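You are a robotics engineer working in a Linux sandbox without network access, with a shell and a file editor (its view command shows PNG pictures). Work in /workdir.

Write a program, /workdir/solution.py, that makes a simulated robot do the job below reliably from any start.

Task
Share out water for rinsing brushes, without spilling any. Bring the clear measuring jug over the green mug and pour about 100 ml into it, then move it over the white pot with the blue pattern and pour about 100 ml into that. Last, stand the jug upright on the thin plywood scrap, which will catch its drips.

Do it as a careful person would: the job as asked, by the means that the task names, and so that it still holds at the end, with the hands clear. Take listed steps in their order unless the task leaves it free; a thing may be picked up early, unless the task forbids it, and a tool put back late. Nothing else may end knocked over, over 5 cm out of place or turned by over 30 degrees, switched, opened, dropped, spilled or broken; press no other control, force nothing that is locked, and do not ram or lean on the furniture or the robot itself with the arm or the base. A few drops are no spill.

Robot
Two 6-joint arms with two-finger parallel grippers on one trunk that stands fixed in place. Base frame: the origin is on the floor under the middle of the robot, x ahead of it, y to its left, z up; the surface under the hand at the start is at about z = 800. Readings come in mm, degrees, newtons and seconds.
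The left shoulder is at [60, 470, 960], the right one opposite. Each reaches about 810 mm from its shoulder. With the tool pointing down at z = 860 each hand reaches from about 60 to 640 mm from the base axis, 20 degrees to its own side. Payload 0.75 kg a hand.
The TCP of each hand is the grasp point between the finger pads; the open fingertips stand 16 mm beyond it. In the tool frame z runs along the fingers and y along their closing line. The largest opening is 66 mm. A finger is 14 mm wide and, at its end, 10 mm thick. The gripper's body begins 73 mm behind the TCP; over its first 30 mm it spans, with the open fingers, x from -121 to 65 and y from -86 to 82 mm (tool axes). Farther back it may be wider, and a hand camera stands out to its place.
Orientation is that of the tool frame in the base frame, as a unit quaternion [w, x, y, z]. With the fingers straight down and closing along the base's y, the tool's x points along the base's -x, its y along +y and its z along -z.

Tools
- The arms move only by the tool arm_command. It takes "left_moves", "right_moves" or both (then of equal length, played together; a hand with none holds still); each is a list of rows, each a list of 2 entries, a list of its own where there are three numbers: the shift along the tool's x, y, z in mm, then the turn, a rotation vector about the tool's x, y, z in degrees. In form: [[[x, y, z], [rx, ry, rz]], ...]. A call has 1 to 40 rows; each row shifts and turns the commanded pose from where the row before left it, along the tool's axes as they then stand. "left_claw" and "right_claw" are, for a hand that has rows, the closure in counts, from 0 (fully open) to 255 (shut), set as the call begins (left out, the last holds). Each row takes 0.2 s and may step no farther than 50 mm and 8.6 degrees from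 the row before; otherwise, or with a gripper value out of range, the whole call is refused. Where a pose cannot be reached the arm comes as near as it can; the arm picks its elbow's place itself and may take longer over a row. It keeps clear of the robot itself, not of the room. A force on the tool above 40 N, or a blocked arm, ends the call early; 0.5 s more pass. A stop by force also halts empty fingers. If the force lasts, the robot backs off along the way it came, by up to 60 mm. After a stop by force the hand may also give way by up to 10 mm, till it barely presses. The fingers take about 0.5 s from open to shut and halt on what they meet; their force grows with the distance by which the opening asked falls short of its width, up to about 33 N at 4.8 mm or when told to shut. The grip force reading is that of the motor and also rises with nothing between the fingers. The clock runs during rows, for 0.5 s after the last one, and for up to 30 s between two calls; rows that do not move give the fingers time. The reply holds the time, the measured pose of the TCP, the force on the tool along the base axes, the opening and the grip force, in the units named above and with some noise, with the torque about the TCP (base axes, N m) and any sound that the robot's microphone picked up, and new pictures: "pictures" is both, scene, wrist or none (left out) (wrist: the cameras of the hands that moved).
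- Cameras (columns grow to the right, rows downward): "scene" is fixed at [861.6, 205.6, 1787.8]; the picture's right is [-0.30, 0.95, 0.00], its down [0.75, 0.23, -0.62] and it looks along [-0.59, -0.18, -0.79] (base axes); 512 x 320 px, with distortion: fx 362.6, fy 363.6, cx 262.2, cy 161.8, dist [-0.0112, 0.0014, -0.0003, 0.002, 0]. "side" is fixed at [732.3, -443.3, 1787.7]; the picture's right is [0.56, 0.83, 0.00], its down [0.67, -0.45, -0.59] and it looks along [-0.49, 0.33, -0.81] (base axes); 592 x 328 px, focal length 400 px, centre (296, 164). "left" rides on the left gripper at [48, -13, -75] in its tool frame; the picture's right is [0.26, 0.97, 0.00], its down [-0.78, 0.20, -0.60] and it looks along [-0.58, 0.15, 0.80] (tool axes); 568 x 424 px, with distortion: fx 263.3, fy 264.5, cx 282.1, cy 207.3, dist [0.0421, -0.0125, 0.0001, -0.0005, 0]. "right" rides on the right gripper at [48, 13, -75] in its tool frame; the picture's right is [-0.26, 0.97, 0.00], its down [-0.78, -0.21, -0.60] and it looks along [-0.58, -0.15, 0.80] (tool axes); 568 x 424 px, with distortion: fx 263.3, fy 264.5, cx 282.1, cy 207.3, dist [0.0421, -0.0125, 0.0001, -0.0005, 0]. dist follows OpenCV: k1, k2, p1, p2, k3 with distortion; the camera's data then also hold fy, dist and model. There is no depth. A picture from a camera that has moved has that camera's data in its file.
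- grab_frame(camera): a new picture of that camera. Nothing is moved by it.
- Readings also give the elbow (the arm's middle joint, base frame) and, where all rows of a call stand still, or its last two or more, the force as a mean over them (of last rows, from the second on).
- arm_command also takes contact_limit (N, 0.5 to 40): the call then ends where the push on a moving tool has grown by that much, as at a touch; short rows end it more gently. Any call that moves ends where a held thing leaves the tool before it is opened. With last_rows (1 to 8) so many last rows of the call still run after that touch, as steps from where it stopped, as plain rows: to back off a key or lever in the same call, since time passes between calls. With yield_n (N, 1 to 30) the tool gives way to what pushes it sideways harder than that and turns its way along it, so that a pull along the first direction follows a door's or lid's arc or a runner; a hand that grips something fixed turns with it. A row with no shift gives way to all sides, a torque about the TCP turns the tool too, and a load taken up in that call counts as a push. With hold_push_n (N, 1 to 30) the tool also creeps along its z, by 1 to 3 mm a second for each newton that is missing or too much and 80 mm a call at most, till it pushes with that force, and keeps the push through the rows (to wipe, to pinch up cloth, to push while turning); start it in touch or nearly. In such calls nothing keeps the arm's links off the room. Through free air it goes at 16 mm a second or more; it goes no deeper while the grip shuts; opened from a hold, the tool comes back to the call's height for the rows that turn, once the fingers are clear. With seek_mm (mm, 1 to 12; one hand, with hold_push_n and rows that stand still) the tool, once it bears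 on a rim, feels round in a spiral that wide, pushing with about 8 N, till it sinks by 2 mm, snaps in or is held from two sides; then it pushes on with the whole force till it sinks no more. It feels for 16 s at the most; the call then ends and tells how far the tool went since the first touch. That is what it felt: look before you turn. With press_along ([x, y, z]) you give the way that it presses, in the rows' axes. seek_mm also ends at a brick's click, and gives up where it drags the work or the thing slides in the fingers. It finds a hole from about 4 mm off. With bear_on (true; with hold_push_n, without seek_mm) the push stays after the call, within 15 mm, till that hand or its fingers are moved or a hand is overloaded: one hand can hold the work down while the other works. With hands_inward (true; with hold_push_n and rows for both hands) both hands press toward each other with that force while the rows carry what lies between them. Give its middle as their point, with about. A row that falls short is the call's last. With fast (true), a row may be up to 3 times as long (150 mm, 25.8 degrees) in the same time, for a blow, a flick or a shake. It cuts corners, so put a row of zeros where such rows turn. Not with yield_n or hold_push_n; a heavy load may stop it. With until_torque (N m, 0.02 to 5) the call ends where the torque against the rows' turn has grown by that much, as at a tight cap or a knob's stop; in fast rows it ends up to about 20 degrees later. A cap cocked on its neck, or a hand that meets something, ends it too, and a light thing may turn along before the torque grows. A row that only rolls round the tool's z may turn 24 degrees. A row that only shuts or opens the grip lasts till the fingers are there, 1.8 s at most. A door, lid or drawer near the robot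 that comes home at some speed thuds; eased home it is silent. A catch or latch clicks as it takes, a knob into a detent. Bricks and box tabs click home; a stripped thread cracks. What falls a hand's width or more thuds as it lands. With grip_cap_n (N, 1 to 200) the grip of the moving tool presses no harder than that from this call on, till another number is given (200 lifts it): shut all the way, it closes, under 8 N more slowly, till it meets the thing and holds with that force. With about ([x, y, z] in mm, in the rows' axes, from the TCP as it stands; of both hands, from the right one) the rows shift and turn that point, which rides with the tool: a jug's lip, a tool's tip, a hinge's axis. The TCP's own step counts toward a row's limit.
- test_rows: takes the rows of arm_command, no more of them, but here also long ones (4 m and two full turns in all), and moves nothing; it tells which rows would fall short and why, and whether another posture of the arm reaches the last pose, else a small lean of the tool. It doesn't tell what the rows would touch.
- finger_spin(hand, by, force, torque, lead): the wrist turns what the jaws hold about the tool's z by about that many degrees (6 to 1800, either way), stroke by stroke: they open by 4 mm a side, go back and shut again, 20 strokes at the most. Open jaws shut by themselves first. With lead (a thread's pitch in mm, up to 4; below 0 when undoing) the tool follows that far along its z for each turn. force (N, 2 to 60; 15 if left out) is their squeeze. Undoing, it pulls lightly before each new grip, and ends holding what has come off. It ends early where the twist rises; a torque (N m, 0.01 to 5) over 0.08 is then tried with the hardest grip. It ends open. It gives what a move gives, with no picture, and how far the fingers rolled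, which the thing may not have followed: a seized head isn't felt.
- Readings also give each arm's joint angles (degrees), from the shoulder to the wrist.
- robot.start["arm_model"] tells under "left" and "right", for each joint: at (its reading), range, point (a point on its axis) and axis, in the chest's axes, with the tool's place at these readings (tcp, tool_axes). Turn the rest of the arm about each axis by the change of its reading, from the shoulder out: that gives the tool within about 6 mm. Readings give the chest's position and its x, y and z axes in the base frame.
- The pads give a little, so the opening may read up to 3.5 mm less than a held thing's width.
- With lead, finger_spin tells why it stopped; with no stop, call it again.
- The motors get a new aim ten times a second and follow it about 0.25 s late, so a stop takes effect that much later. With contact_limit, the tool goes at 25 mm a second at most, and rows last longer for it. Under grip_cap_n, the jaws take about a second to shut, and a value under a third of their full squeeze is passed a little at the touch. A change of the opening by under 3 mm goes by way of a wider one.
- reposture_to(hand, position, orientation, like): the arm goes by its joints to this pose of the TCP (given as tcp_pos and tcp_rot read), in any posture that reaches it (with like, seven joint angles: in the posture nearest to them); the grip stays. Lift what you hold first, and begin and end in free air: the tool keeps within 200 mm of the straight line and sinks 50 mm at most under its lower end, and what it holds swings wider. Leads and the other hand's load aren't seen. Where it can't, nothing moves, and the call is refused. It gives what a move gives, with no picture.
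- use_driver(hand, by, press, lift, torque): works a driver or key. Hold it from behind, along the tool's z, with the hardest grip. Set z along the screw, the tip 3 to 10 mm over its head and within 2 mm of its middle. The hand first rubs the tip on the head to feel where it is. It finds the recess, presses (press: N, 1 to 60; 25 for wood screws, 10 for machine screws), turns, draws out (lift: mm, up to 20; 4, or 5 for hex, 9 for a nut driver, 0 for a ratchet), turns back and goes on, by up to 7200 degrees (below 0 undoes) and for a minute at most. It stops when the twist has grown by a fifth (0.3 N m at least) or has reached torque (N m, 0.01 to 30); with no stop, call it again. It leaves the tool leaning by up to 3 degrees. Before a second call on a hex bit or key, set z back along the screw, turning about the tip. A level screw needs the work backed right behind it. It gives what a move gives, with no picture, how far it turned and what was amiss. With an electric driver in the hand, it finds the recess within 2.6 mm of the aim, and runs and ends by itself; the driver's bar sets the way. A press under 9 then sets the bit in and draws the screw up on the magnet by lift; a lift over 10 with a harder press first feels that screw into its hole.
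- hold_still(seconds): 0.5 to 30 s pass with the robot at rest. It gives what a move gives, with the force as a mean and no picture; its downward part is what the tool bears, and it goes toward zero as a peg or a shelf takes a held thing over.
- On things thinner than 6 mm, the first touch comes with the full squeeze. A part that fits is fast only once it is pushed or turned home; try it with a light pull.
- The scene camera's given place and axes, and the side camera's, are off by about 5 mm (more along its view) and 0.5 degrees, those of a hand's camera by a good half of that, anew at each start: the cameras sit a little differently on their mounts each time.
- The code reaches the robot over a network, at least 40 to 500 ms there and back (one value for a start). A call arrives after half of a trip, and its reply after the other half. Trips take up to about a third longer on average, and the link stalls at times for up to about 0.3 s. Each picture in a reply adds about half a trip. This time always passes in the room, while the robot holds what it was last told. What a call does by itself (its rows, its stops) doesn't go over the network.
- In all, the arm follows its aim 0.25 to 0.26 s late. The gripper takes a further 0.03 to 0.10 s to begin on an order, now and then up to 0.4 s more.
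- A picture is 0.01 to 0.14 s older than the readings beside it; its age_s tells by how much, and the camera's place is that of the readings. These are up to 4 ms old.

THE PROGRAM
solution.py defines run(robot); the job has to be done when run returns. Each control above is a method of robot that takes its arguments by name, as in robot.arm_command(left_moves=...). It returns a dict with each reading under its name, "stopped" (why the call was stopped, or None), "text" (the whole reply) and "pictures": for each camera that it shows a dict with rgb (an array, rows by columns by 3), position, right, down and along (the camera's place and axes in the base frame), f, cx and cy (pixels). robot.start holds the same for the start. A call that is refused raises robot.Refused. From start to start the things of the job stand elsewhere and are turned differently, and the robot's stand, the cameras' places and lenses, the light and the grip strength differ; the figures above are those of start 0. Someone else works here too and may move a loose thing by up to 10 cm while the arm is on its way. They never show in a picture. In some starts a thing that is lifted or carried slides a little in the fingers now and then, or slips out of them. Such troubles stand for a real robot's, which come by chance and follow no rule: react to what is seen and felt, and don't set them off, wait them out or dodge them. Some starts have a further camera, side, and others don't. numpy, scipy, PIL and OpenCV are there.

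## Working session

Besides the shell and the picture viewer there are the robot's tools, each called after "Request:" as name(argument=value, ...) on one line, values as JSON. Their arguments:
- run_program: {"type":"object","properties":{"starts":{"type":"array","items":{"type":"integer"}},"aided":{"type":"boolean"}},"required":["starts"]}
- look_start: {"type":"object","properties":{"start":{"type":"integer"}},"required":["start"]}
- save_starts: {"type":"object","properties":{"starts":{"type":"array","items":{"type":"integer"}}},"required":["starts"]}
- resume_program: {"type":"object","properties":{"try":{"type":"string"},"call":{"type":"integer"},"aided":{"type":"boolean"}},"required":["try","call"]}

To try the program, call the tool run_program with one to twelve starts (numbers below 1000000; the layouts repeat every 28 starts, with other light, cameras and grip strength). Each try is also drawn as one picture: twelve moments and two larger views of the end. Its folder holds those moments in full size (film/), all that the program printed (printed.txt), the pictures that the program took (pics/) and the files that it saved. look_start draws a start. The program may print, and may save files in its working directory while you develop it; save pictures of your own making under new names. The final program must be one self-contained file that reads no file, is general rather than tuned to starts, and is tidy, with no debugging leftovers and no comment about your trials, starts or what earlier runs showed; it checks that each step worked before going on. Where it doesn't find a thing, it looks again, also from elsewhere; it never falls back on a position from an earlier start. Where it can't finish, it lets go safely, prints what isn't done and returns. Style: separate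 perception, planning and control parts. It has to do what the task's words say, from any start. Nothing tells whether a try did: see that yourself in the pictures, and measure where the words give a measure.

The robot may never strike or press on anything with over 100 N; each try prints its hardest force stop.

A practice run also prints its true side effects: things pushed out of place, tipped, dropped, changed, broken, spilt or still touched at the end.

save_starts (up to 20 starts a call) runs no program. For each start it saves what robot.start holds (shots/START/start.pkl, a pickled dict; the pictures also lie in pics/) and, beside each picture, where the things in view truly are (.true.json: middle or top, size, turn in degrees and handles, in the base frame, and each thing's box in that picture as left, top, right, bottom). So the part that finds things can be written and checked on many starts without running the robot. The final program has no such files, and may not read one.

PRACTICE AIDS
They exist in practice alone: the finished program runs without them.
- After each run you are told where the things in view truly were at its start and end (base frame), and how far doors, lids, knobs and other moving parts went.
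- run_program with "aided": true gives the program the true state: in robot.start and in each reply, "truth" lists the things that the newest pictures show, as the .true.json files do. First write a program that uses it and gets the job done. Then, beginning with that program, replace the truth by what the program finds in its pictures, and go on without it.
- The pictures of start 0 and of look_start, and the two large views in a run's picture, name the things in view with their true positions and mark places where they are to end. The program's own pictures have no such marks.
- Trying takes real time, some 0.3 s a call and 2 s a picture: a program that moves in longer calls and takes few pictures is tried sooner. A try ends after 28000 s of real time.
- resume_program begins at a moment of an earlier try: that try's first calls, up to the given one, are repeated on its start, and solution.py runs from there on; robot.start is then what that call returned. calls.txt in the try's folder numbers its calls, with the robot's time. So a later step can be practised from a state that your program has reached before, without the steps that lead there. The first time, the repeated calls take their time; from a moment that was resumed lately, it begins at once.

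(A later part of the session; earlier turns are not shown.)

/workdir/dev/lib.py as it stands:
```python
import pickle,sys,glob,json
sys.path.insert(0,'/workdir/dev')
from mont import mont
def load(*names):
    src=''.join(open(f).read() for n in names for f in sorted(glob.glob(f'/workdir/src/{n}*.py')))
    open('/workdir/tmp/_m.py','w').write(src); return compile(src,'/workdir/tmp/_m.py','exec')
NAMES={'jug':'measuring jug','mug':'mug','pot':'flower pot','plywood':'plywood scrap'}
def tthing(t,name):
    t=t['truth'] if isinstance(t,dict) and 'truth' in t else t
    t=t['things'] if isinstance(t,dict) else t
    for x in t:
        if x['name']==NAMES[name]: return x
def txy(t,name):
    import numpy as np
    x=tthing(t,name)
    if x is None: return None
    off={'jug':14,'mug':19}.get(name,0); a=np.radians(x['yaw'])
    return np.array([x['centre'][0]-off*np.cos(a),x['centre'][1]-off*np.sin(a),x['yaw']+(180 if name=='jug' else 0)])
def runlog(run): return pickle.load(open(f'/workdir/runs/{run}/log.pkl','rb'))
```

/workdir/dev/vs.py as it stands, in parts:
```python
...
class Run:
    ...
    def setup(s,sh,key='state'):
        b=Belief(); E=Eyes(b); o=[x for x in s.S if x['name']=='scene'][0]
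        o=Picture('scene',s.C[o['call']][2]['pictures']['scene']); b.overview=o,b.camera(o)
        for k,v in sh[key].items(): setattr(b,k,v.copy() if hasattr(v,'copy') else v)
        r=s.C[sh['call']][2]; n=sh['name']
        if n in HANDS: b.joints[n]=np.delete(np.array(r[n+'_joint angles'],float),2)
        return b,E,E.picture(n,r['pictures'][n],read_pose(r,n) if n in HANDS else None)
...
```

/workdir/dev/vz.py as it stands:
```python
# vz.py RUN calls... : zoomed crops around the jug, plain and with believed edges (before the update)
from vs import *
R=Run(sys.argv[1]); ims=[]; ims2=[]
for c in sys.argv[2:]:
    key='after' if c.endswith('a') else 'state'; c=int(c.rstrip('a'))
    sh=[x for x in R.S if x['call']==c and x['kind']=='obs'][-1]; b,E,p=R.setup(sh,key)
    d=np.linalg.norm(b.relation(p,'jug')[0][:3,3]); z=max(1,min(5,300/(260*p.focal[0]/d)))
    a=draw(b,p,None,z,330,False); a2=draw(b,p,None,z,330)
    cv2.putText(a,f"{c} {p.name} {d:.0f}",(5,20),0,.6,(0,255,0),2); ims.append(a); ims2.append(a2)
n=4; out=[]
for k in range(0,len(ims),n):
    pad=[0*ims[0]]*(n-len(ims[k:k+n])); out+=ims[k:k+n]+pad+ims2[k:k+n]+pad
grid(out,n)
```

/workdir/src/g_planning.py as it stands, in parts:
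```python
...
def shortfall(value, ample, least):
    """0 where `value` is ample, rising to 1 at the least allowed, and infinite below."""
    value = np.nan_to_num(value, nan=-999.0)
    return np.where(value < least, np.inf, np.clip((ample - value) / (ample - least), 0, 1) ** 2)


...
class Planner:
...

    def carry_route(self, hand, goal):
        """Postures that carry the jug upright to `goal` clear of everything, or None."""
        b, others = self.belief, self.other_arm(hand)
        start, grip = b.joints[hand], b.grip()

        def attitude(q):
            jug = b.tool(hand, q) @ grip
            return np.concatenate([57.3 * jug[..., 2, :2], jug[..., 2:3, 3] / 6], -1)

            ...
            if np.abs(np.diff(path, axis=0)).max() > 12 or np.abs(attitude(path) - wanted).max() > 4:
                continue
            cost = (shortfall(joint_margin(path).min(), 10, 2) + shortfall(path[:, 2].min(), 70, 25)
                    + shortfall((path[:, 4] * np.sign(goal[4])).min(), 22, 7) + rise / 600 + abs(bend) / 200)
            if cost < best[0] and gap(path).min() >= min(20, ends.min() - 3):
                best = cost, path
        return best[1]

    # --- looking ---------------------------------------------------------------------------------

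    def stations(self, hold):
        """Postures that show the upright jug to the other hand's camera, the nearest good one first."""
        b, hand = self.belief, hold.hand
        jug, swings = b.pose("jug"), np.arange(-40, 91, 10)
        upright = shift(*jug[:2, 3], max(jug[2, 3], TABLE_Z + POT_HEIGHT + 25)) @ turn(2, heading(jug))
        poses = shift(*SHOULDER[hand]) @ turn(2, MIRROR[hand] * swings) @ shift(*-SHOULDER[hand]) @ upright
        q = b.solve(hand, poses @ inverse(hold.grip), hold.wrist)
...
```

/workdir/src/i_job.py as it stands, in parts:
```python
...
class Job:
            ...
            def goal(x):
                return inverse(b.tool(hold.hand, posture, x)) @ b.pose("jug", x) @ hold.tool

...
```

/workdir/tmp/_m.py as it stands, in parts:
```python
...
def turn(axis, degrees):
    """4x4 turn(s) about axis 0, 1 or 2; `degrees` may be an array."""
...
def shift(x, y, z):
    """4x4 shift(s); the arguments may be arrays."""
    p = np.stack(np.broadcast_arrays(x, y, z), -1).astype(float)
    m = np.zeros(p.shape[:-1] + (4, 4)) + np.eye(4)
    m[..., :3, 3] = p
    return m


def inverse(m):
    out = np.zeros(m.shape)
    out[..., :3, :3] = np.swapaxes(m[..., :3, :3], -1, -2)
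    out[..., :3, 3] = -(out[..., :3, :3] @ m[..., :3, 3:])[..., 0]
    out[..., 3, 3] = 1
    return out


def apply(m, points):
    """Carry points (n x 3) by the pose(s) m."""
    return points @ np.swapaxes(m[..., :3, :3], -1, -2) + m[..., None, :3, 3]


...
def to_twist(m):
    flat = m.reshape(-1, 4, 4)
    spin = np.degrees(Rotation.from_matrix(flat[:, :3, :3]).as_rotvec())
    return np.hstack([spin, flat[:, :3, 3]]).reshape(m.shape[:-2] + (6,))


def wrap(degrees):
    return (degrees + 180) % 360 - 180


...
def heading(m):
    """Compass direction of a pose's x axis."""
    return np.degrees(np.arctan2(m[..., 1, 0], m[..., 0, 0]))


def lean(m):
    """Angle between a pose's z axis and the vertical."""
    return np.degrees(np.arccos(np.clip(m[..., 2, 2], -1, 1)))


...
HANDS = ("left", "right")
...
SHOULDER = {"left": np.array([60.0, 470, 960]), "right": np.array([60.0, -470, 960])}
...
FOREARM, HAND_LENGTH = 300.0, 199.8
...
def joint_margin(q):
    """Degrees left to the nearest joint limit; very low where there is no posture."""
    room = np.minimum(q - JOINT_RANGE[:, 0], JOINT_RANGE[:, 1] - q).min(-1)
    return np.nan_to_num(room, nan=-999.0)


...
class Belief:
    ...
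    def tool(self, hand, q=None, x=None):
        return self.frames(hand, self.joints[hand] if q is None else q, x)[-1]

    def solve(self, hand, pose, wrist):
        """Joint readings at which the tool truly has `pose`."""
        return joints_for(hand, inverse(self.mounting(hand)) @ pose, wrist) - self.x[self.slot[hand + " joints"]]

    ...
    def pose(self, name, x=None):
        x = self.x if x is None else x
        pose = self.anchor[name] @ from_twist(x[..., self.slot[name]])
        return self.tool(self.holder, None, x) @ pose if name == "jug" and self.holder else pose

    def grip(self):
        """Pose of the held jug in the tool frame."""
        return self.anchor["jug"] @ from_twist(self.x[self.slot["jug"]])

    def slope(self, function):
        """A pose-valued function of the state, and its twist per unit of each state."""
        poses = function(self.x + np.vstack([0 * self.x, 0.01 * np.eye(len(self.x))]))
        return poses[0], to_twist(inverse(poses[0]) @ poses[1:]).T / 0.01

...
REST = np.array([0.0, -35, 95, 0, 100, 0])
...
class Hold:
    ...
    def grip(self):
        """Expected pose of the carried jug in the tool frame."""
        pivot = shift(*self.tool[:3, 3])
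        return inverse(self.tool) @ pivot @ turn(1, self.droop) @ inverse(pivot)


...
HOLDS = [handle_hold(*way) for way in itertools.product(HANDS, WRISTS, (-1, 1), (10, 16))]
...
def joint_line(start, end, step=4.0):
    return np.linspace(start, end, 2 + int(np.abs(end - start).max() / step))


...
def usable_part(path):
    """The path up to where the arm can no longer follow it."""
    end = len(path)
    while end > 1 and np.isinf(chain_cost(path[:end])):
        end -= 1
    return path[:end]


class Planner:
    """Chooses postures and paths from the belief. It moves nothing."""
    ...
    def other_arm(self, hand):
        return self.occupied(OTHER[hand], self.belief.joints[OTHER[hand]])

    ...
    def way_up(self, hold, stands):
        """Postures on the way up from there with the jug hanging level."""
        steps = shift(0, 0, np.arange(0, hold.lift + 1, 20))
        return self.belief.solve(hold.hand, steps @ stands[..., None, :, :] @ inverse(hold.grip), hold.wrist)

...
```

```bash
cd /workdir; grep -n "serve(pot)" -A42 runs/022_start7/trace.txt | cut -c1-190 | head -60; for s in 3 4 7 12 17; do echo == $s; grep -E "Leg|!!|water|pour\(" runs/022_start$s/trace.txt | sed 's/next_leg.*-> //' | cut -c1-150 | head -24; done
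```

```text
64:  69 t=  217 serve(pot) [23s] slide=[-2, -7, -3, -16, 1, -3] w=9.3
65-  69 t=  217   carry(a(8, 6)) -> 0 [1s]
66-  71 t=  234   arrive(pot,a(6, 6)) [4s]
67-  71 t=  234     post(left,[jug,pot],f,a(6, 6)) -> True [2s]
68-  72             obs left pot:0.72/44 jug:0.61/78 lean 3.0 true 3
69-  73             obs scene mug:1.0/19 plywood:0.91/70 pot:0.86/68 jug:0.86/105 lean 3.0 true 3
70-  74             obs side mug:1.0/32 plywood:0.91/70 pot:0.82/21 jug:0.53/38 lean 3.0 true 3
71-  75 t=  243   pour(pot,270,0.0) -> 75.8 [15s] vol=67 poured={'mug': 95, 'pot': 139}
72-  75 t=  243     tip(pot,270,0,58.4,[22,4.0]) [0s]
73-  76 t=  251     take_aim(pot,270,58.4) [12s] slide=[-7, -11, 1, -5, 7, 6] w=9.3
74-  76               obs left pot:0.66/45 jug:0.78/73 lean 58.3 true 58
75-  77               obs scene mug:1.0/18 plywood:0.91/70 pot:0.79/67 jug:0.68/98 lean 58.5 true 58
76-  78               obs side mug:1.0/31 plywood:0.91/70 pot:0.85/37 jug:0.66/53 lean 59.1 true 58
77-  79 t=  252       tip(pot,270,58.4,58.4,[8,1.8]) [0s]
78-  83               obs left pot:0.74/48 jug:0.65/65 lean 61.2 true 57
79-  84               obs scene mug:1.0/18 plywood:0.91/70 pot:0.81/66 jug:0.75/87 lean 57.4 true 57
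80-  85               obs side mug:1.0/32 plywood:0.91/70 pot:0.76/26 jug:0.64/48 lean 53.5 true 57
81-  86 t=  263       tip(pot,270,58.4,58.4,[8,1.8]) [0s]
82-  90               obs left pot:0.74/43 jug:0.68/55 lean 59.7 true 61
83-  91               obs scene mug:1.0/18 plywood:0.91/70 pot:0.83/63 jug:0.86/83 lean 60.5 true 61
84-  92               obs side mug:1.0/29 plywood:0.91/70 pot:0.78/26 jug:0.77/40 lean 58.3 true 61
85-  93 t=  274       tip(pot,270,58.4,58.4,[8,1.8]) [0s]
86-  94               obs left pot:0.8/49 jug:0.71/65 lean 61.4 true 61
87-  95               obs scene mug:1.0/18 plywood:0.91/70 pot:0.84/66 jug:0.87/92 lean 61.9 true 61
88-  96               obs side mug:1.0/30 plywood:0.91/70 pot:0.77/25 jug:0.63/43 lean 57.7 true 61
89-  97 t=  282     tip(pot,270,58.4,62.4,[8,1.8]) [0s]
90-  98 t=  288     tip(pot,270,62.4,71.1,[3,0.7]) [0s]
91- 100             obs left pot:0.75/51 jug:0.83/60 lean 76.3 true 76
92- 101             obs scene mug:1.0/18 plywood:0.91/70 pot:0.88/61 jug:0.72/92 lean 75.8 true 76
93- 102             obs side mug:1.0/29 plywood:0.91/70 pot:0.84/24 MISSED jug lean 75.8 true 76
94- 103 t=  298     tip(pot,270,71.1,58.4,[22,4.0]) [0s]
95- 105 t=  305     upright(a(21, 6)) [0s]
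96- 108 t=  314   gauge() [3s] vol=71 poured={'mug': 95, 'pot': 135}
97- 108             obs left pot:0.81/44 jug:0.68/73 lean 2.3 true 2
98- 108             water 74
99- 109 t=  315 next_leg([],[[352.8,-81.1]],rHw-1#held,f) -> Leg(rHw-1#held,[],[390, -130, 800, -90],last=False) [1s]
100- 109 t=  315 set_down([390, -130, 800, -90]) [6s]
101- 109 t=  315   carry(a(6, 6)) -> 0 [1s]
102- 111 t=  329   arrive(pot,a(6, 6)) [4s]
103- 111 t=  329     post(left,[jug,pot],f,a(6, 6)) -> True [2s]
104- 112             obs left mug:0.92/63 pot:0.83/61 jug:0.83/87 lean 0.7 true 1
105- 113             obs scene mug:1.0/47 plywood:1.0/23 pot:0.94/74 jug:0.95/106 lean 0.8 true 1
106- 114             obs side mug:0.88/40 plywood:0.91/67 pot:0.94/59 jug:0.75/93 lean 0.8 true 1
== 3
  22           water 306
  28           water 298
  29 t=  101 Leg(rRw1#31-nopour,[],[450, -85, 800, 105],last=False) [1s]
  50 t=  151 Leg(rRw1#held-nopour,[],[450, -85, 800, 105],last=False) [1s]
  70 t=  212 Leg(rHw1#13,['mug', 'pot'],[450, -85, 800, 45],last=False) [2s]
  89 t=  249 Leg(rHw1#held,['mug', 'pot'],[450, -85, 800, 45],last=False) [2s]
  94 t=  264   pour(mug,90,0.0) -> 64.1 [2s] vol=209 poured={'mug': 93, 'pot': 0}
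 108             water 212
 109 t=  304 Leg(rHw1#held,['pot'],[450, -85, 800, 45],last=False) [1s]
 113 t=  326   pour(pot,40,0.0) -> 72.1 [6s] vol=106 poured={'mug': 92, 'pot': 105}
 136             water 112
 137 t=  386 Leg(rHw1#held,[],[450, -85, 800, 45],last=False) [1s]
 156 t=  446 Leg(lHw-1#1,[],[436, 253, 806, 0],last=True) [1s]
 178 t=  496 Leg(lHw-1#held,[],[435, 253, 806, 0],last=True) [1s]
== 4
  19           water 308
  21           water 282
  23           water 268
  25           water 280
  26 t=   96 Leg(rHw-1#11,['mug', 'pot'],[462, -61, 800, -60],last=False) [1s]
  49 t=  149 Leg(rHw-1#held,['mug', 'pot'],[463, -60, 800, -60],last=False) [1s]
  52 t=  164   pour(mug,0,0.0) -> 65.4 [3s] vol=191 poured={'mug': 90, 'pot': 0}
  66             water None
  70             water 174
  72             water 178
  73 t=  232 Leg(rHw-1#held,['pot'],[463, -60, 800, -60],last=False) [1s]
  79 t=  260   pour(pot,280,0.0) -> 74.5 [9s] vol=79 poured={'mug': 103, 'pot': 99}
  99             water 84
 100 t=  311 Leg(rHw-1#held,[],[463, -60, 800, -60],last=False) [0s]
 123 t=  376 Leg(lHw1#7,[],[384, 330, 806, 180],last=True) [1s]
 145 t=  430 Leg(lHw1#held,[],[384, 330, 806, 180],last=True) [1s]
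 145 t=  430 set_down([384, 330, 806, 180]) !! Trouble: there is no clear way to carry the jug [4s]
 145 t=  430   carry(a(6, 6)) !! Trouble: there is no clear way to carry the jug [4s]
 145 t=  430 Leg(lHw1#held,[],[384, 330, 806, 180],last=True) [1s]
 145 t=  430 set_down([384, 330, 806, 180]) !! Trouble: there is no clear way to carry the jug [5s]
 145 t=  430   carry(a(6, 6)) !! Trouble: there is no clear way to carry the jug [5s]
 145 t=  430 Leg(lHw1#held,[],[384, 330, 806, 180],last=True) [1s]
 145 t=  430 set_down([384, 330, 806, 180]) !! Trouble: there is no clear way to carry the jug [4s]
 145 t=  430   carry(a(6, 6)) !! Trouble: there is no clear way to carry the jug [4s]
== 7
  20           water 302
  23           water 298
  24 t=   89 Leg(rHw-1#11,['mug', 'pot'],[390, -130, 800, -90],last=False) [2s]
  47 t=  143 Leg(rHw-1#held,['mug', 'pot'],[390, -130, 800, -90],last=False) [2s]
  50 t=  158   pour(mug,10,0.0) -> 64.4 [3s] vol=205 poured={'mug': 95, 'pot': 0}
  64             water 186
  68             water 208
  69 t=  217 Leg(rHw-1#held,['pot'],[390, -130, 800, -90],last=False) [2s]
  75 t=  243   pour(pot,270,0.0) -> 75.8 [15s] vol=67 poured={'mug': 95, 'pot': 139}
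 108             water 74
 109 t=  315 Leg(rHw-1#held,[],[390, -130, 800, -90],last=False) [1s]
 129 t=  379 Leg(lHw-1#3,[],[405, 288, 806, -165],last=True) [1s]
 153 t=  438 Leg(lHw-1#held,[],[405, 289, 806, -165],last=True) [1s]
== 12
  20           water 306
  22           water None
  24           water 288
  26           water 302
  27 t=  101 Leg(rHw1#13,['mug', 'pot'],[350, 148, 806, 105],last=True) [1s]
  48 t=  150 Leg(rHw1#held,['mug', 'pot'],[350, 148, 806, 105],last=True) [2s]
  53 t=  166   pour(mug,110,0.0) -> 64.6 [5s] vol=202 poured={'mug': 100, 'pot': 0}
  69             water 200
  70 t=  213 Leg(rHw1#held,['pot'],[350, 148, 806, 105],last=True) [2s]
  74 t=  241   pour(pot,50,0.0) -> 72.2 [6s] vol=104 poured={'mug': 101, 'pot': 97}
  97             water 103
  98 t=  309 Leg(rHw1#held-nopour,[],[350, 148, 806, 105],last=True) [2s]
== 17
  20           water 306
  23           water 298
  24 t=   88 Leg(rHw-1#11,['mug', 'pot'],[361, 224, 806, 0],last=True) [2s]
  46 t=  138 Leg(rHw-1#held,['mug', 'pot'],[362, 225, 806, 0],last=True) [2s]
  49 t=  153   pour(mug,10,0.0) -> 64.4 [7s] vol=204 poured={'mug': 98, 'pot': 0}
  65             water 174
  69             water 202
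  70 t=  214 Leg(rHw-1#held,['pot'],[362, 225, 806, 0],last=True) [2s]
  77 t=  243   pour(pot,260,0.0) -> 72.4 [6s] vol=102 poured={'mug': 100, 'pot': 99}
 100             water 101
 101 t=  309 Leg(rHw-1#held,[],[361, 224, 806, 0],last=True) [1s]
```

```bash
cd /workdir/dev; python vz.py 022_start7 76a 77a 78a 83a 84a 85a 96a 100a; cat > r6.py <<'EOF'
from vs import *
R=Run(sys.argv[1]); lo,hi=int(sys.argv[2]),int(sys.argv[3])
for sh in R.S:
    if sh['kind']!='obs' or not lo<=sh['call']<=hi or not sh['state']['holder']: continue
    b,E,p=R.setup(sh,'after'); t=tthing(R.C[sh['call']][2],'jug'); H=b.holder; P=b.pose('jug')
    c=apply(P,np.array([[-14.3,0,72.5]]))[0]
    print(sh['call'],sh['name'],sh['seen'].get('jug'),'lean %.1f'%lean(P),t and (t['tilt'],t['centre']),c.round(),'grip',to_twist(inverse(b.anchor['jug'])@b.grip()).round(1),'joints',b.x[b.slot[H+' joints']].round(1),'w',b.opening[H])
EOF
python r6.py 022_start7 40 120
```

```text
45 scene (0.78, 104) lean 1.0 (0, [337.0, -75.0, 1013.0]) [ 341.  -75. 1014.] grip [ 0.5  0.5 -0.7 -0.3 -0.5 -1.1] joints [ 1.   0.2  0.3 -3.9 -2.   1.1] w 9.4
46 side (0.89, 108) lean 0.8 (0, [337.0, -75.0, 1014.0]) [ 342.  -74. 1014.] grip [ 0.5  0.1 -0.5  0.4  0.2 -0.8] joints [ 1.   0.2  0.3 -3.9 -2.   1.1] w 9.4
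49 left (0.9, 135) lean 1.2 (1, [223.0, 103.0, 993.0]) [229. 103. 993.] grip [-1.   0.9  2.9 -0.6  2.2 -5.4] joints [ 1.   0.2  0.3 -3.9 -2.   1.1] w 9.5
51 left (0.8, 141) lean 51.9 (52, [251.0, 104.0, 965.0]) [257. 105. 965.] grip [-1.1 -0.1  3.1 -0.   3.  -4.6] joints [ 1.   0.2  0.3 -3.9 -2.   1.1] w 9.3
55 left (0.88, 146) lean 63.3 (63, [258.0, 105.0, 967.0]) [264. 106. 967.] grip [-1.4 -0.6  3.2 -0.1  3.  -3.9] joints [ 1.   0.2  0.3 -3.9 -2.   1.1] w 9.7
58 left (0.87, 142) lean 64.4 (64, [259.0, 105.0, 969.0]) [264. 106. 969.] grip [-1.5 -0.8  3.3  0.4  3.1 -4.2] joints [ 1.   0.2  0.3 -3.9 -2.   1.1] w 9.7
64 left (0.87, 133) lean 2.4 (3, [223.0, 101.0, 986.0]) [229. 101. 986.] grip [-2.6 -0.1  4.6  0.   3.1 -9.7] joints [ 1.   0.2  0.3 -3.9 -1.9  1.1] w 9.8
68 left (0.91, 154) lean 0.7 (1, [323.0, 60.0, 1021.0]) [ 328.   61. 1021.] grip [-2.7 -0.3  4.5 -1.   4.  -9.1] joints [ 1.   0.2  0.3 -3.9 -1.9  1.1] w 9.5
72 left (0.61, 78) lean 3.0 (3, [479.0, -211.0, 1016.0]) [ 486. -209. 1017.] grip [ -5.4   0.7   4.   -1.4  -1.4 -16. ] joints [ 0.9  0.2  0.3 -3.9 -1.9  1. ] w 9.5
73 scene (0.86, 105) lean 3.0 (3, [479.0, -211.0, 1016.0]) [ 484. -210. 1017.] grip [ -5.5   0.5   3.7   0.1  -2.8 -15.8] joints [ 0.9  0.2  0.3 -3.9 -1.9  1. ] w 9.5
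74 side (0.53, 38) lean 3.0 (3, [479.0, -211.0, 1016.0]) [ 485. -210. 1017.] grip [ -5.5   0.5   3.6  -0.1  -2.8 -16. ] joints [ 0.9  0.2  0.3 -3.9 -1.9  1. ] w 9.5
76 left (0.78, 73) lean 58.3 (58, [482.0, -232.0, 987.0]) [ 486. -232.  986.] grip [ -6.   -0.1   2.8   2.   -5.1 -16. ] joints [ 0.9  0.2  0.3 -3.9 -1.9  1. ] w 9.5
77 scene (0.68, 98) lean 58.5 (58, [482.0, -232.0, 987.0]) [ 486. -233.  986.] grip [ -5.8   0.2   2.8   1.8  -5.1 -15.5] joints [ 0.9  0.2  0.3 -3.9 -1.9  1. ] w 9.5
78 side (0.66, 53) lean 59.1 (58, [482.0, -232.0, 987.0]) [ 469. -234.  991.] grip [ -0.7   0.8   1.2  -1.  -15.2 -11.2] joints [ 0.9  0.2  0.3 -3.9 -1.9  1. ] w 9.5
83 left (0.65, 65) lean 61.2 (57, [494.0, -230.0, 985.0]) [ 494. -235.  984.] grip [ -5.7   3.6   5.    0.  -14.1 -13. ] joints [ 0.9  0.2  0.3 -3.9 -1.9  1. ] w 9.4
84 scene (0.75, 87) lean 57.4 (57, [494.0, -230.0, 985.0]) [ 494. -233.  979.] grip [ -7.   -0.5  -0.6   7.7 -16.8 -16. ] joints [ 0.9  0.2  0.3 -3.9 -1.9  1. ] w 9.4
85 side (0.64, 48) lean 53.5 (57, [494.0, -230.0, 985.0]) [ 478. -244.  986.] grip [ -8.2  -4.4   1.9  13.3 -33.4  -1.1] joints [ 0.9  0.2  0.3 -3.9 -1.9  1. ] w 9.4
90 left (0.68, 55) lean 59.7 (61, [501.0, -225.0, 986.0]) [ 495. -240.  972.] grip [ -8.6  -2.8   5.7  24.2 -25.3  -3.2] joints [ 0.9  0.2  0.3 -3.9 -1.9  1. ] w 9.3
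91 scene (0.86, 83) lean 60.5 (61, [501.0, -225.0, 987.0]) [ 498. -230.  976.] grip [ -7.2  -2.5  -2.1  15.2 -23.7 -10.9] joints [ 0.9  0.2  0.3 -3.9 -1.9  1. ] w 9.3
92 side (0.77, 40) lean 58.3 (61, [501.0, -225.0, 987.0]) [ 488. -244.  984.] grip [ -4.   -4.5   0.8  17.6 -26.4   6.3] joints [ 0.9  0.2  0.3 -3.9 -1.9  1. ] w 9.3
94 left (0.71, 65) lean 61.4 (61, [500.0, -214.0, 986.0]) [ 500. -215.  983.] grip [ -7.9  -1.3   5.4   7.3 -20.2 -12.2] joints [ 0.9  0.2  0.3 -3.9 -1.9  1. ] w 9.3
95 scene (0.87, 92) lean 61.9 (61, [500.0, -214.0, 986.0]) [ 500. -217.  980.] grip [ -7.   -1.3  -2.7   9.8 -21.2 -12.2] joints [ 0.9  0.2  0.3 -3.9 -1.9  1. ] w 9.3
96 side (0.63, 43) lean 57.7 (61, [500.0, -214.0, 986.0]) [ 492. -234.  990.] grip [-10.6  -6.3  -6.6  13.9 -33.2  10.5] joints [ 0.9  0.2  0.3 -3.9 -1.9  1. ] w 9.3
100 left (0.83, 60) lean 76.3 (76, [497.0, -224.0, 1012.0]) [ 501. -223. 1011.] grip [ -7.5  -1.2  -3.3   2.4 -18.3 -13.7] joints [ 0.9  0.2  0.3 -3.9 -1.9  1. ] w 9.3
101 scene (0.72, 92) lean 75.8 (76, [497.0, -224.0, 1012.0]) [ 500. -224. 1011.] grip [ -7.5  -1.7  -3.4   3.2 -19.  -12.6] joints [ 0.9  0.2  0.3 -3.9 -1.9  1. ] w 9.3
102 side None lean 75.8 (76, [497.0, -225.0, 1012.0]) [ 500. -224. 1011.] grip [ -7.5  -1.7  -3.4   3.2 -19.  -12.6] joints [ 0.9  0.2  0.3 -3.9 -1.9  1. ] w 9.3
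108 left (0.68, 73) lean 2.3 (2, [473.0, -207.0, 1027.0]) [ 477. -206. 1026.] grip [ -7.4  -1.   -3.1   3.1 -18.  -14.2] joints [ 0.9  0.2  0.3 -3.9 -1.9  1. ] w 9.3
112 left (0.83, 87) lean 0.7 (1, [386.0, -116.0, 1010.0]) [ 390. -116. 1008.] grip [ -7.5  -0.9  -3.6   3.5 -18.2 -15.7] joints [ 0.9  0.2  0.3 -3.9 -1.9  1. ] w 9.3
113 scene (0.95, 106) lean 0.8 (1, [386.0, -115.0, 1010.0]) [ 390. -115. 1009.] grip [ -7.4  -0.8  -3.5   3.1 -18.4 -15.3] joints [ 0.9  0.2  0.3 -3.9 -1.9  1. ] w 9.3
114 side (0.75, 93) lean 0.8 (1, [386.0, -115.0, 1010.0]) [ 390. -115. 1009.] grip [ -7.3  -0.8  -3.5   2.8 -18.1 -15.5] joints [ 0.9  0.2  0.3 -3.9 -1.9  1. ] w 9.3
115 scene (0.95, 106) lean 0.8 (1, [386.0, -115.0, 1010.0]) [ 390. -115. 1009.] grip [ -7.2  -0.7  -3.4   2.7 -18.2 -15.3] joints [ 0.9  0.2  0.3 -3.9 -1.9  1. ] w 9.3
116 side (0.75, 92) lean 0.8 (1, [386.0, -115.0, 1009.0]) [ 390. -115. 1009.] grip [ -7.2  -0.7  -3.4   2.5 -18.1 -15.4] joints [ 0.9  0.2  0.3 -3.9 -1.9  1. ] w 9.3
118 left (0.93, 110) lean 0.4 (0, [385.0, -116.0, 898.0]) [ 390. -115.  897.] grip [ -7.   -0.4  -3.4   2.5 -17.  -15.1] joints [ 0.9  0.2  0.3 -3.9 -1.9  1.1] w 9.3
```

View /workdir/tmp/a.png

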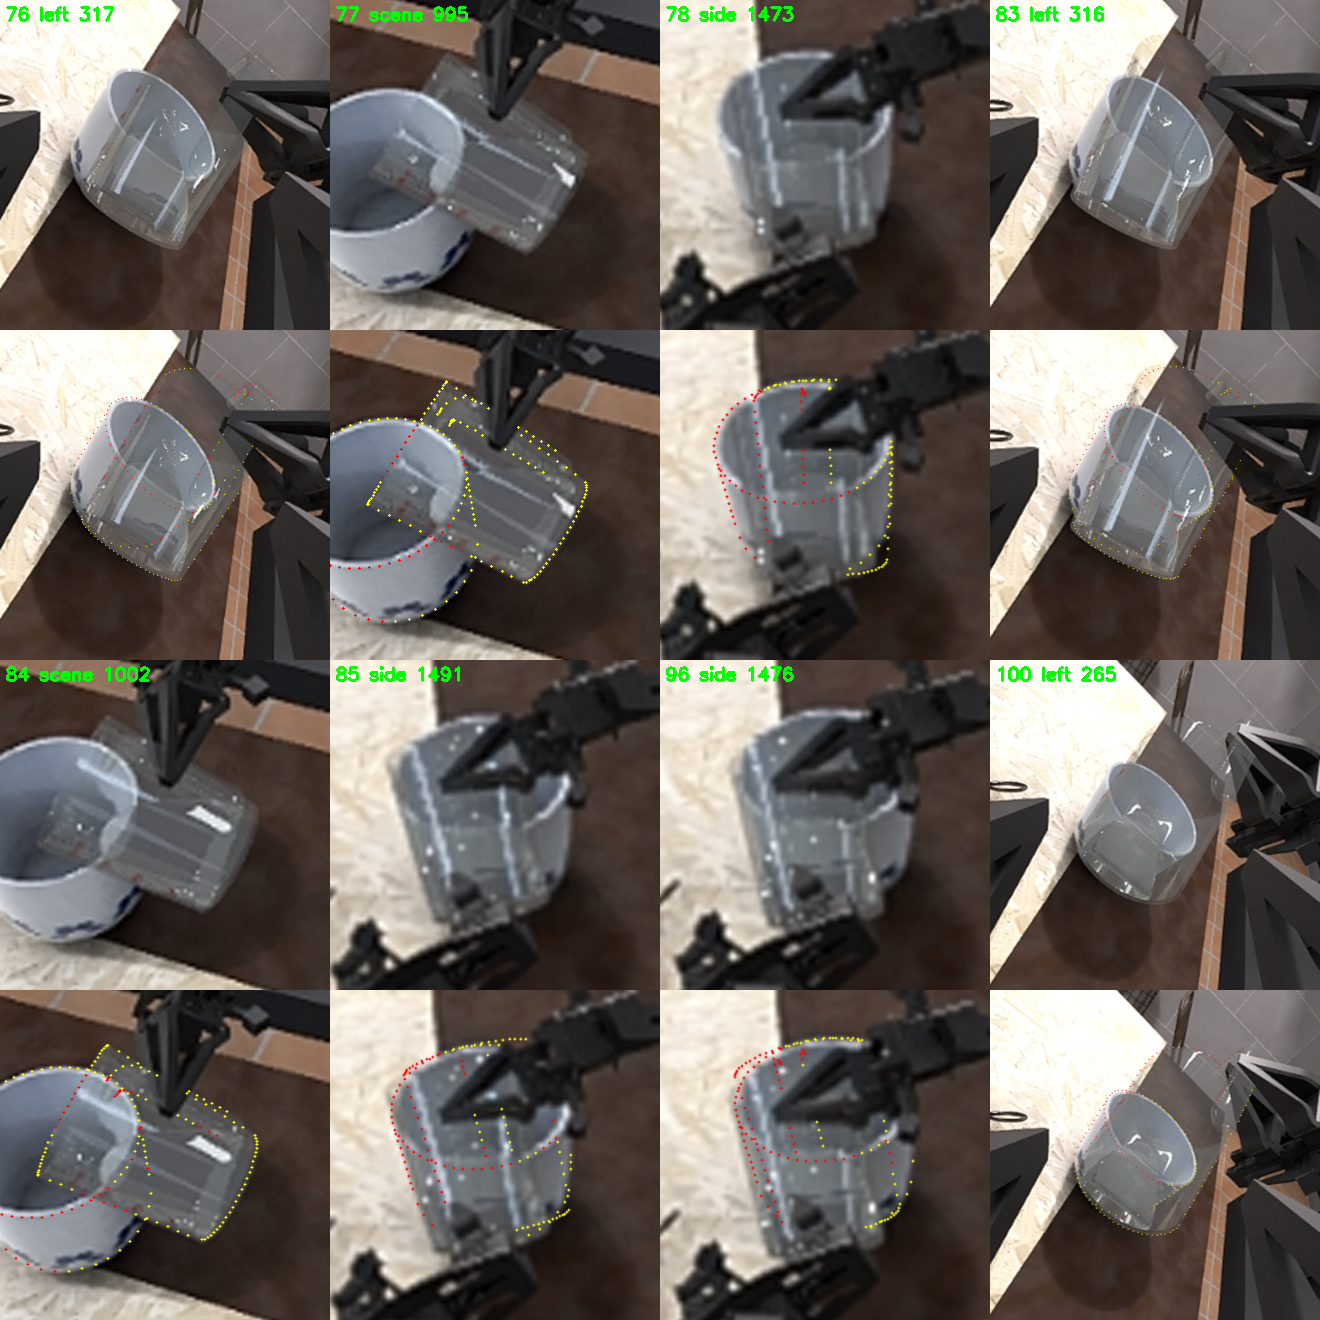

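```bash
cd /workdir/dev; cat > r7.py <<'EOF'
from vs import *
R=Run('022_start4')
def at(call):
    sh=[x for x in R.S if x['kind']=='obs' and x['call']<call][-1]; b,E,p=R.setup(sh,'after')
    r=[c[2] for c in R.C[:call] if 'left_joint angles' in c[2]][-1]
    for h in HANDS: b.joints[h]=np.delete(np.array(r[h+'_joint angles'],float),2)
    return b
for call,hi,st in ((145,7,(384,330,806,180)),(184,22,(384,329,806,0)),(222,19,(384,329,806,0))):
    b=at(call); P=Planner(b); hold=replace(HOLDS[hi],tool=inverse(b.grip()),droop=0); hand=hold.hand
    b.joints['right']=REST
    stand=shift(*st[:3])@turn(2,st[3]); goal=usable_part(P.way_up(hold,stand))[-1]; start=b.joints[hand]; grip=b.grip(); others=P.other_arm(hand)
    print(call,start,goal,b.pose('jug')[:3,3],heading(b.pose('jug')))
    def attitude(q):
        jug=b.tool(hand,q)@grip
        return np.concatenate([57.3*jug[...,2,:2],jug[...,2:3,3]/6],-1)
    def gap(q): return P.gap(hand,q,b.opening[hand],grip,others=others)
    print(' ends',gap(np.array([start,goal])))
    for rise,bend in itertools.product((0,50,110,170),(0,-20,20)):
        path=joint_line(start,goal,3); hump=np.sin(np.linspace(0,np.pi,len(path)))[:,None]
        wanted=np.linspace(attitude(start),attitude(goal),len(path))+hump**.7*[0,0,rise/6]; path=path+hump*[0,-bend,bend,0,0,0]
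        for _ in range(14):
            now=attitude(path); slope=(attitude(path[:,None]+.1*np.eye(6))-now[:,None])/.1
            step=np.linalg.solve(slope.transpose(0,2,1)@slope+.05*np.eye(3),(wanted-now)[...,None]); path=path+np.clip(.7*(slope@step)[...,0],-10,10)
        print('  ',rise,bend,'jump %.0f err %.1f margin %.0f elbow %.0f wrist %.0f gap %.0f'%(np.abs(np.diff(path,axis=0)).max(),np.abs(attitude(path)-wanted).max(),joint_margin(path).min(),path[:,2].min(),(path[:,4]*np.sign(goal[4])).min(),gap(path).min()))
EOF
python r7.py
```

```text
145 [ 69.8  49.7  45.1 -69.1  94.8 102.7] [  -7.9   19.3   99.7   76.5   86.5 -115.9] [464.2 -59.1 942.7] -61.50427389824391
 ends [43.7 42.2]
   0 0 jump 92 err 0.0 margin -1 elbow 24 wrist 32 gap -94
   0 -20 jump 95 err 0.0 margin -11 elbow 6 wrist 41 gap -94
   0 20 jump 86 err 0.0 margin 8 elbow 39 wrist 25 gap -94
   50 0 jump 95 err 0.0 margin -6 elbow 27 wrist 36 gap -45
   50 -20 jump 96 err 0.0 margin -15 elbow 8 wrist 42 gap -45
   50 20 jump 92 err 0.0 margin 3 elbow 45 wrist 28 gap -45
   110 0 jump 97 err 0.0 margin -13 elbow 30 wrist 40 gap -0
   110 -20 jump 99 err 0.0 margin -21 elbow 10 wrist 45 gap -20
   110 20 jump 97 err 0.0 margin -5 elbow 45 wrist 32 gap -16
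   170 0 jump 103 err 0.0 margin -23 elbow 31 wrist 42 gap -15
   170 -20 jump 95 err 0.0 margin -26 elbow 11 wrist 49 gap -18
   170 20 jump 100 err 0.0 margin -14 elbow 45 wrist 36 gap -19
184 [42.9 32.2 66.   8.8 51.9 -0.6] [ 17.6 -18.4 131.4  -6.   37.6  29.7] [445.2   6.6 834.6] -47.734028447112074
 ends [ 8.5 88.4]
   0 0 jump 3 err 0.0 margin 38 elbow 66 wrist 36 gap -36
   0 -20 jump 6 err 0.0 margin 38 elbow 66 wrist 37 gap -16
   0 20 jump 6 err 0.0 margin 38 elbow 66 wrist 35 gap -36
   50 0 jump 4 err 0.0 margin 38 elbow 66 wrist 38 gap -22
   50 -20 jump 7 err 0.0 margin 38 elbow 66 wrist 38 gap -10
   50 20 jump 6 err 0.0 margin 38 elbow 66 wrist 38 gap -27
   110 0 jump 6 err 0.0 margin 38 elbow 66 wrist 38 gap -6
   110 -20 jump 8 err 0.0 margin 38 elbow 66 wrist 38 gap -2
   110 20 jump 7 err 0.0 margin 38 elbow 66 wrist 38 gap -8
   170 0 jump 9 err 0.0 margin 38 elbow 66 wrist 38 gap -4
   170 -20 jump 10 err 0.0 margin 38 elbow 65 wrist 38 gap -4
   170 20 jump 9 err 0.0 margin 38 elbow 66 wrist 38 gap -7
222 [  57.4   35.8   59.3   -8.1   56.5 -161.2] [  40.2   -6.9  119.6  -21.9   46.3 -128.1] [449.4  11.5 835. ] -40.01026871987602
 ends [ 2.1 64.1]
   0 0 jump 3 err 0.0 margin 14 elbow 59 wrist 46 gap -37
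   0 -20 jump 6 err 0.0 margin 14 elbow 59 wrist 46 gap -29
   0 20 jump 6 err 0.0 margin 14 elbow 59 wrist 42 gap -34
   50 0 jump 4 err 0.0 margin 14 elbow 59 wrist 46 gap -20
   50 -20 jump 7 err 0.0 margin 14 elbow 59 wrist 46 gap -12
   50 20 jump 6 err 0.0 margin 14 elbow 59 wrist 46 gap -31
   110 0 jump 5 err 0.0 margin 14 elbow 59 wrist 46 gap -4
   110 -20 jump 8 err 0.0 margin 14 elbow 58 wrist 46 gap -5
   110 20 jump 7 err 0.0 margin 14 elbow 59 wrist 46 gap -13
   170 0 jump 8 err 0.0 margin 14 elbow 59 wrist 46 gap -8
   170 -20 jump 9 err 0.0 margin 14 elbow 58 wrist 46 gap -2
   170 20 jump 8 err 0.0 margin 14 elbow 59 wrist 46 gap -9
```

```bash
cd /workdir; python - <<'EOF'
p='src/g_planning.py'; s=open(p).read()
old=s[s.index("    def carry_route("):s.index("    # --- looking ---")]
new='''    def carry_route(self, hand, goal, tries=500):
        """Postures that carry the jug upright to `goal` clear of everything, or None.

        Routes rise, swing the wrist round the shoulder in a random bow, and come down.
        """
        b, others, grip = self.belief, self.other_arm(hand), self.belief.grip()
        ends = np.array([b.joints[hand], goal])
        jugs = b.tool(hand, ends) @ grip
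        wrist = inverse(grip) @ shift(0, 0, -HAND_LENGTH)
        x, y, z = (jugs[:, :3, 3] + turn(2, heading(jugs))[:, :3, :3] @ wrist[:3, 3] - SHOULDER[hand]).T
        swing = np.degrees(np.arctan2(y, x))
        first, last = np.column_stack([swing, np.hypot(x, y), z, heading(jugs) - swing])

        def chance(low, high):
            return self.random.uniform(low, high, (tries, 1))

        steps = np.linspace(0, 1, 51)
        gone, risen = np.clip((steps - 0.1) / 0.8, 0, 1), np.minimum(10 * np.minimum(steps, 1 - steps), 1)
        swing, reach, height, _ = first[:, None] + (last - first)[:, None] * gone
        bow, size = np.sin(np.pi * gone), chance(0, 1)
        swing, reach = swing + bow * size * chance(-25, 25), reach + bow * size * chance(-220, 140)
        height = height + risen * np.maximum(z.min() + chance(0, 190) - height, 0) + bow * size * chance(0, 140)
        spin = wrap(last[3] - first[3] + chance(-180, 180)) - (last[3] - first[3])
        spin = last[3] - first[3] + 360 * np.round(spin / 360)
        yaw = swing + first[3] + spin * gone ** np.exp(size * chance(-0.7, 0.7))
        poses = (shift(*SHOULDER[hand]) @ turn(2, swing) @ shift(reach, 0, height) @ turn(2, yaw - swing)
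                 @ shift(*-wrist[:3, 3]) @ inverse(grip))
        paths = b.solve(hand, poses, np.sign(goal[4]))
        paths[:, 0], paths[:, -1] = ends
        moves = np.abs(np.diff(paths, axis=1)).max(-1)
        cost = (shortfall(joint_margin(paths).min(1), 10, 2) + shortfall(paths[..., 2].min(1), 70, 25)
                + shortfall(np.abs(paths[..., 4]).min(1), 22, 7) + shortfall(-moves.max(1), -15, -30)
                + np.nan_to_num(moves.sum(1)) / 300)

        def gap(q):
            return self.gap(hand, q, b.opening[hand], grip, others=others)

        need = np.minimum((gap(ends)[:, None] - 4 + 150 * np.array([steps, 1 - steps])).min(0), 22)
        for index in np.argsort(cost)[:np.isfinite(cost).sum()]:
            if all((gap(paths[index, part]) >= need[part]).all() for part in (np.s_[5::8], np.s_[:])):
                return paths[index]
        return None

'''
s=s.replace(old,new)
s=s.replace('''        spin = wrap(last[3] - first[3] + chance(-180, 180)) - (last[3] - first[3])
        spin = last[3] - first[3] + 360 * np.round(spin / 360)
''','''        spin = wrap(last[3] - first[3])
        spin = np.where(chance(0, 360) < abs(spin), spin - 360 * np.sign(spin), spin)
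''')
open(p,'w').write(s)
EOF
cd dev; cat > r8.py <<'EOF'
from vs import *
import time
R=Run('022_start4')
def at(call):
    sh=[x for x in R.S if x['kind']=='obs' and x['call']<call][-1]; b,E,p=R.setup(sh,'after')
    r=[c[2] for c in R.C[:call] if 'left_joint angles' in c[2]][-1]
    for h in HANDS: b.joints[h]=np.delete(np.array(r[h+'_joint angles'],float),2)
    return b
for call,hi,st in ((145,7,(384,330,806,180)),(184,22,(384,329,806,0)),(222,19,(384,329,806,0)),(222,19,(463,-60,800,-75))):
    b=at(call); P=Planner(b); hold=replace(HOLDS[hi],tool=inverse(b.grip()),droop=0); hand=hold.hand
    b.joints['right']=REST
    stand=shift(*st[:3])@turn(2,st[3]); goal=usable_part(P.way_up(hold,stand))[-1]
    t=time.time(); path=P.carry_route(hand,goal); print(call,'%.1fs'%(time.time()-t))
    if path is not None:
        J=b.tool(hand,path)@b.grip()
        print(np.column_stack([path,J[:,:3,3],heading(J),lean(J),P.gap(hand,path,9,b.grip())])[[0,1,3,5,10,15,20,25,30,35,40,45,48,50]].round())
EOF
python r8.py
```

```text
145 0.1s
[[  70.   50.   45.  -69.   95.  103.  464.  -59.  943.  -62.    1.   44.]
 [  70.   50.   44.  -69.   95.  101.  464.  -59.  945.  -62.    0.   44.]
 [  70.   50.   43.  -70.   95.  101.  464.  -59.  949.  -62.    0.   44.]
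 [  70.   50.   43.  -70.   96.  100.  464.  -59.  953.  -62.    0.   44.]
 [  60.   50.   39.  -68.   60.   86.  532. -122.  971.  -90.    0.   49.]
 [  50.   49.   38.  -56.   35.   69.  574. -119.  986. -108.    0.   68.]
 [  40.   46.   42.  -21.   17.   30.  595.  -81.  997. -123.    0.   88.]
 [  30.   42.   50.   50.   18.  -44.  593.  -16. 1000. -136.    0.   87.]
 [  21.   36.   62.   78.   35.  -77.  569.   65.  997. -148.    0.   81.]
 [  11.   30.   74.   84.   53.  -92.  523.  155.  986. -159.    0.   70.]
 [   2.   24.   87.   83.   71. -104.  460.  245.  971. -170.    0.   57.]
 [  -8.   19.   99.   76.   87. -115.  384.  330.  953.  180.    0.   42.]
 [  -8.   19.   99.   77.   87. -115.  384.  330.  949.  180.    0.   42.]
 [  -8.   19.  100.   77.   86. -116.  384.  330.  946.  180.    0.   42.]]
184 3.7s
[[  43.   32.   66.    9.   52.   -1.  445.    7.  835.  -48.    1.    9.]
 [  43.   31.   64.    9.   55.   -0.  445.    7.  860.  -48.    0.   10.]
 [  43.   31.   54.    8.   65.    1.  445.    7.  911.  -48.    0.   30.]
 [  43.   34.   39.    8.   77.    2.  445.    7.  962.  -48.    0.   75.]
 [  37.   17.   64.    6.   69.    5.  445.   87.  977.  -39.    0.   80.]
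 [  32.    4.   79.    5.   66.    8.  433.  158.  989.  -30.    0.   85.]
 [  27.   -5.   89.    4.   66.   11.  417.  215.  997.  -23.    0.   85.]
 [  23.  -13.   96.    2.   66.   13.  401.  258. 1000.  -17.    0.   84.]
 [  21.  -18.  101.    1.   66.   16.  389.  288.  997.  -11.    0.   84.]
 [  19.  -21.  106.   -0.   65.   19.  383.  308.  989.   -7.    0.   84.]
 [  18.  -22.  109.   -2.   63.   22.  382.  320.  977.   -3.    0.   84.]
 [  17.  -23.  112.   -3.   61.   25.  384.  329.  962.    0.    0.   85.]
 [  17.  -21.  125.   -4.   47.   27.  384.  329.  892.    0.    0.   87.]
 [  18.  -18.  131.   -6.   38.   30.  384.  329.  846.    0.    0.   88.]]
222 3.5s
[[  57.   36.   59.   -8.   56. -161.  449.   11.  835.  -40.    1.    2.]
 [  57.   34.   57.   -7.   59. -162.  449.   11.  860.  -40.    0.    4.]
 [  57.   35.   46.   -6.   69. -164.  449.   11.  909.  -40.    0.   26.]
 [  57.   41.   27.   -6.   83. -167.  449.   11.  958.  -40.    0.   29.]
 [  55.   29.   44.   -8.   78. -162.  447.   60.  975.  -34.    0.   34.]
 [  53.   21.   55.   -9.   76. -158.  442.  106.  989.  -29.    0.   36.]
 [  51.   14.   63.  -11.   76. -155.  435.  149.  998.  -24.    0.   37.]
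 [  49.    8.   71.  -12.   74. -152.  427.  190. 1001.  -19.    0.   39.]
 [  47.    2.   79.  -13.   73. -149.  418.  228.  998.  -14.    0.   41.]
 [  44.   -3.   87.  -14.   71. -145.  408.  264.  989.   -9.    0.   43.]
 [  42.   -7.   95.  -15.   69. -142.  397.  297.  975.   -5.    0.   46.]
 [  40.  -12.  102.  -17.   67. -138.  384.  329.  958.    0.    0.   48.]
 [  40.  -10.  114.  -19.   54. -133.  384.  329.  891.    0.    0.   58.]
 [  40.   -7.  120.  -22.   46. -128.  384.  329.  846.    0.    0.   64.]]
222 0.2s
```

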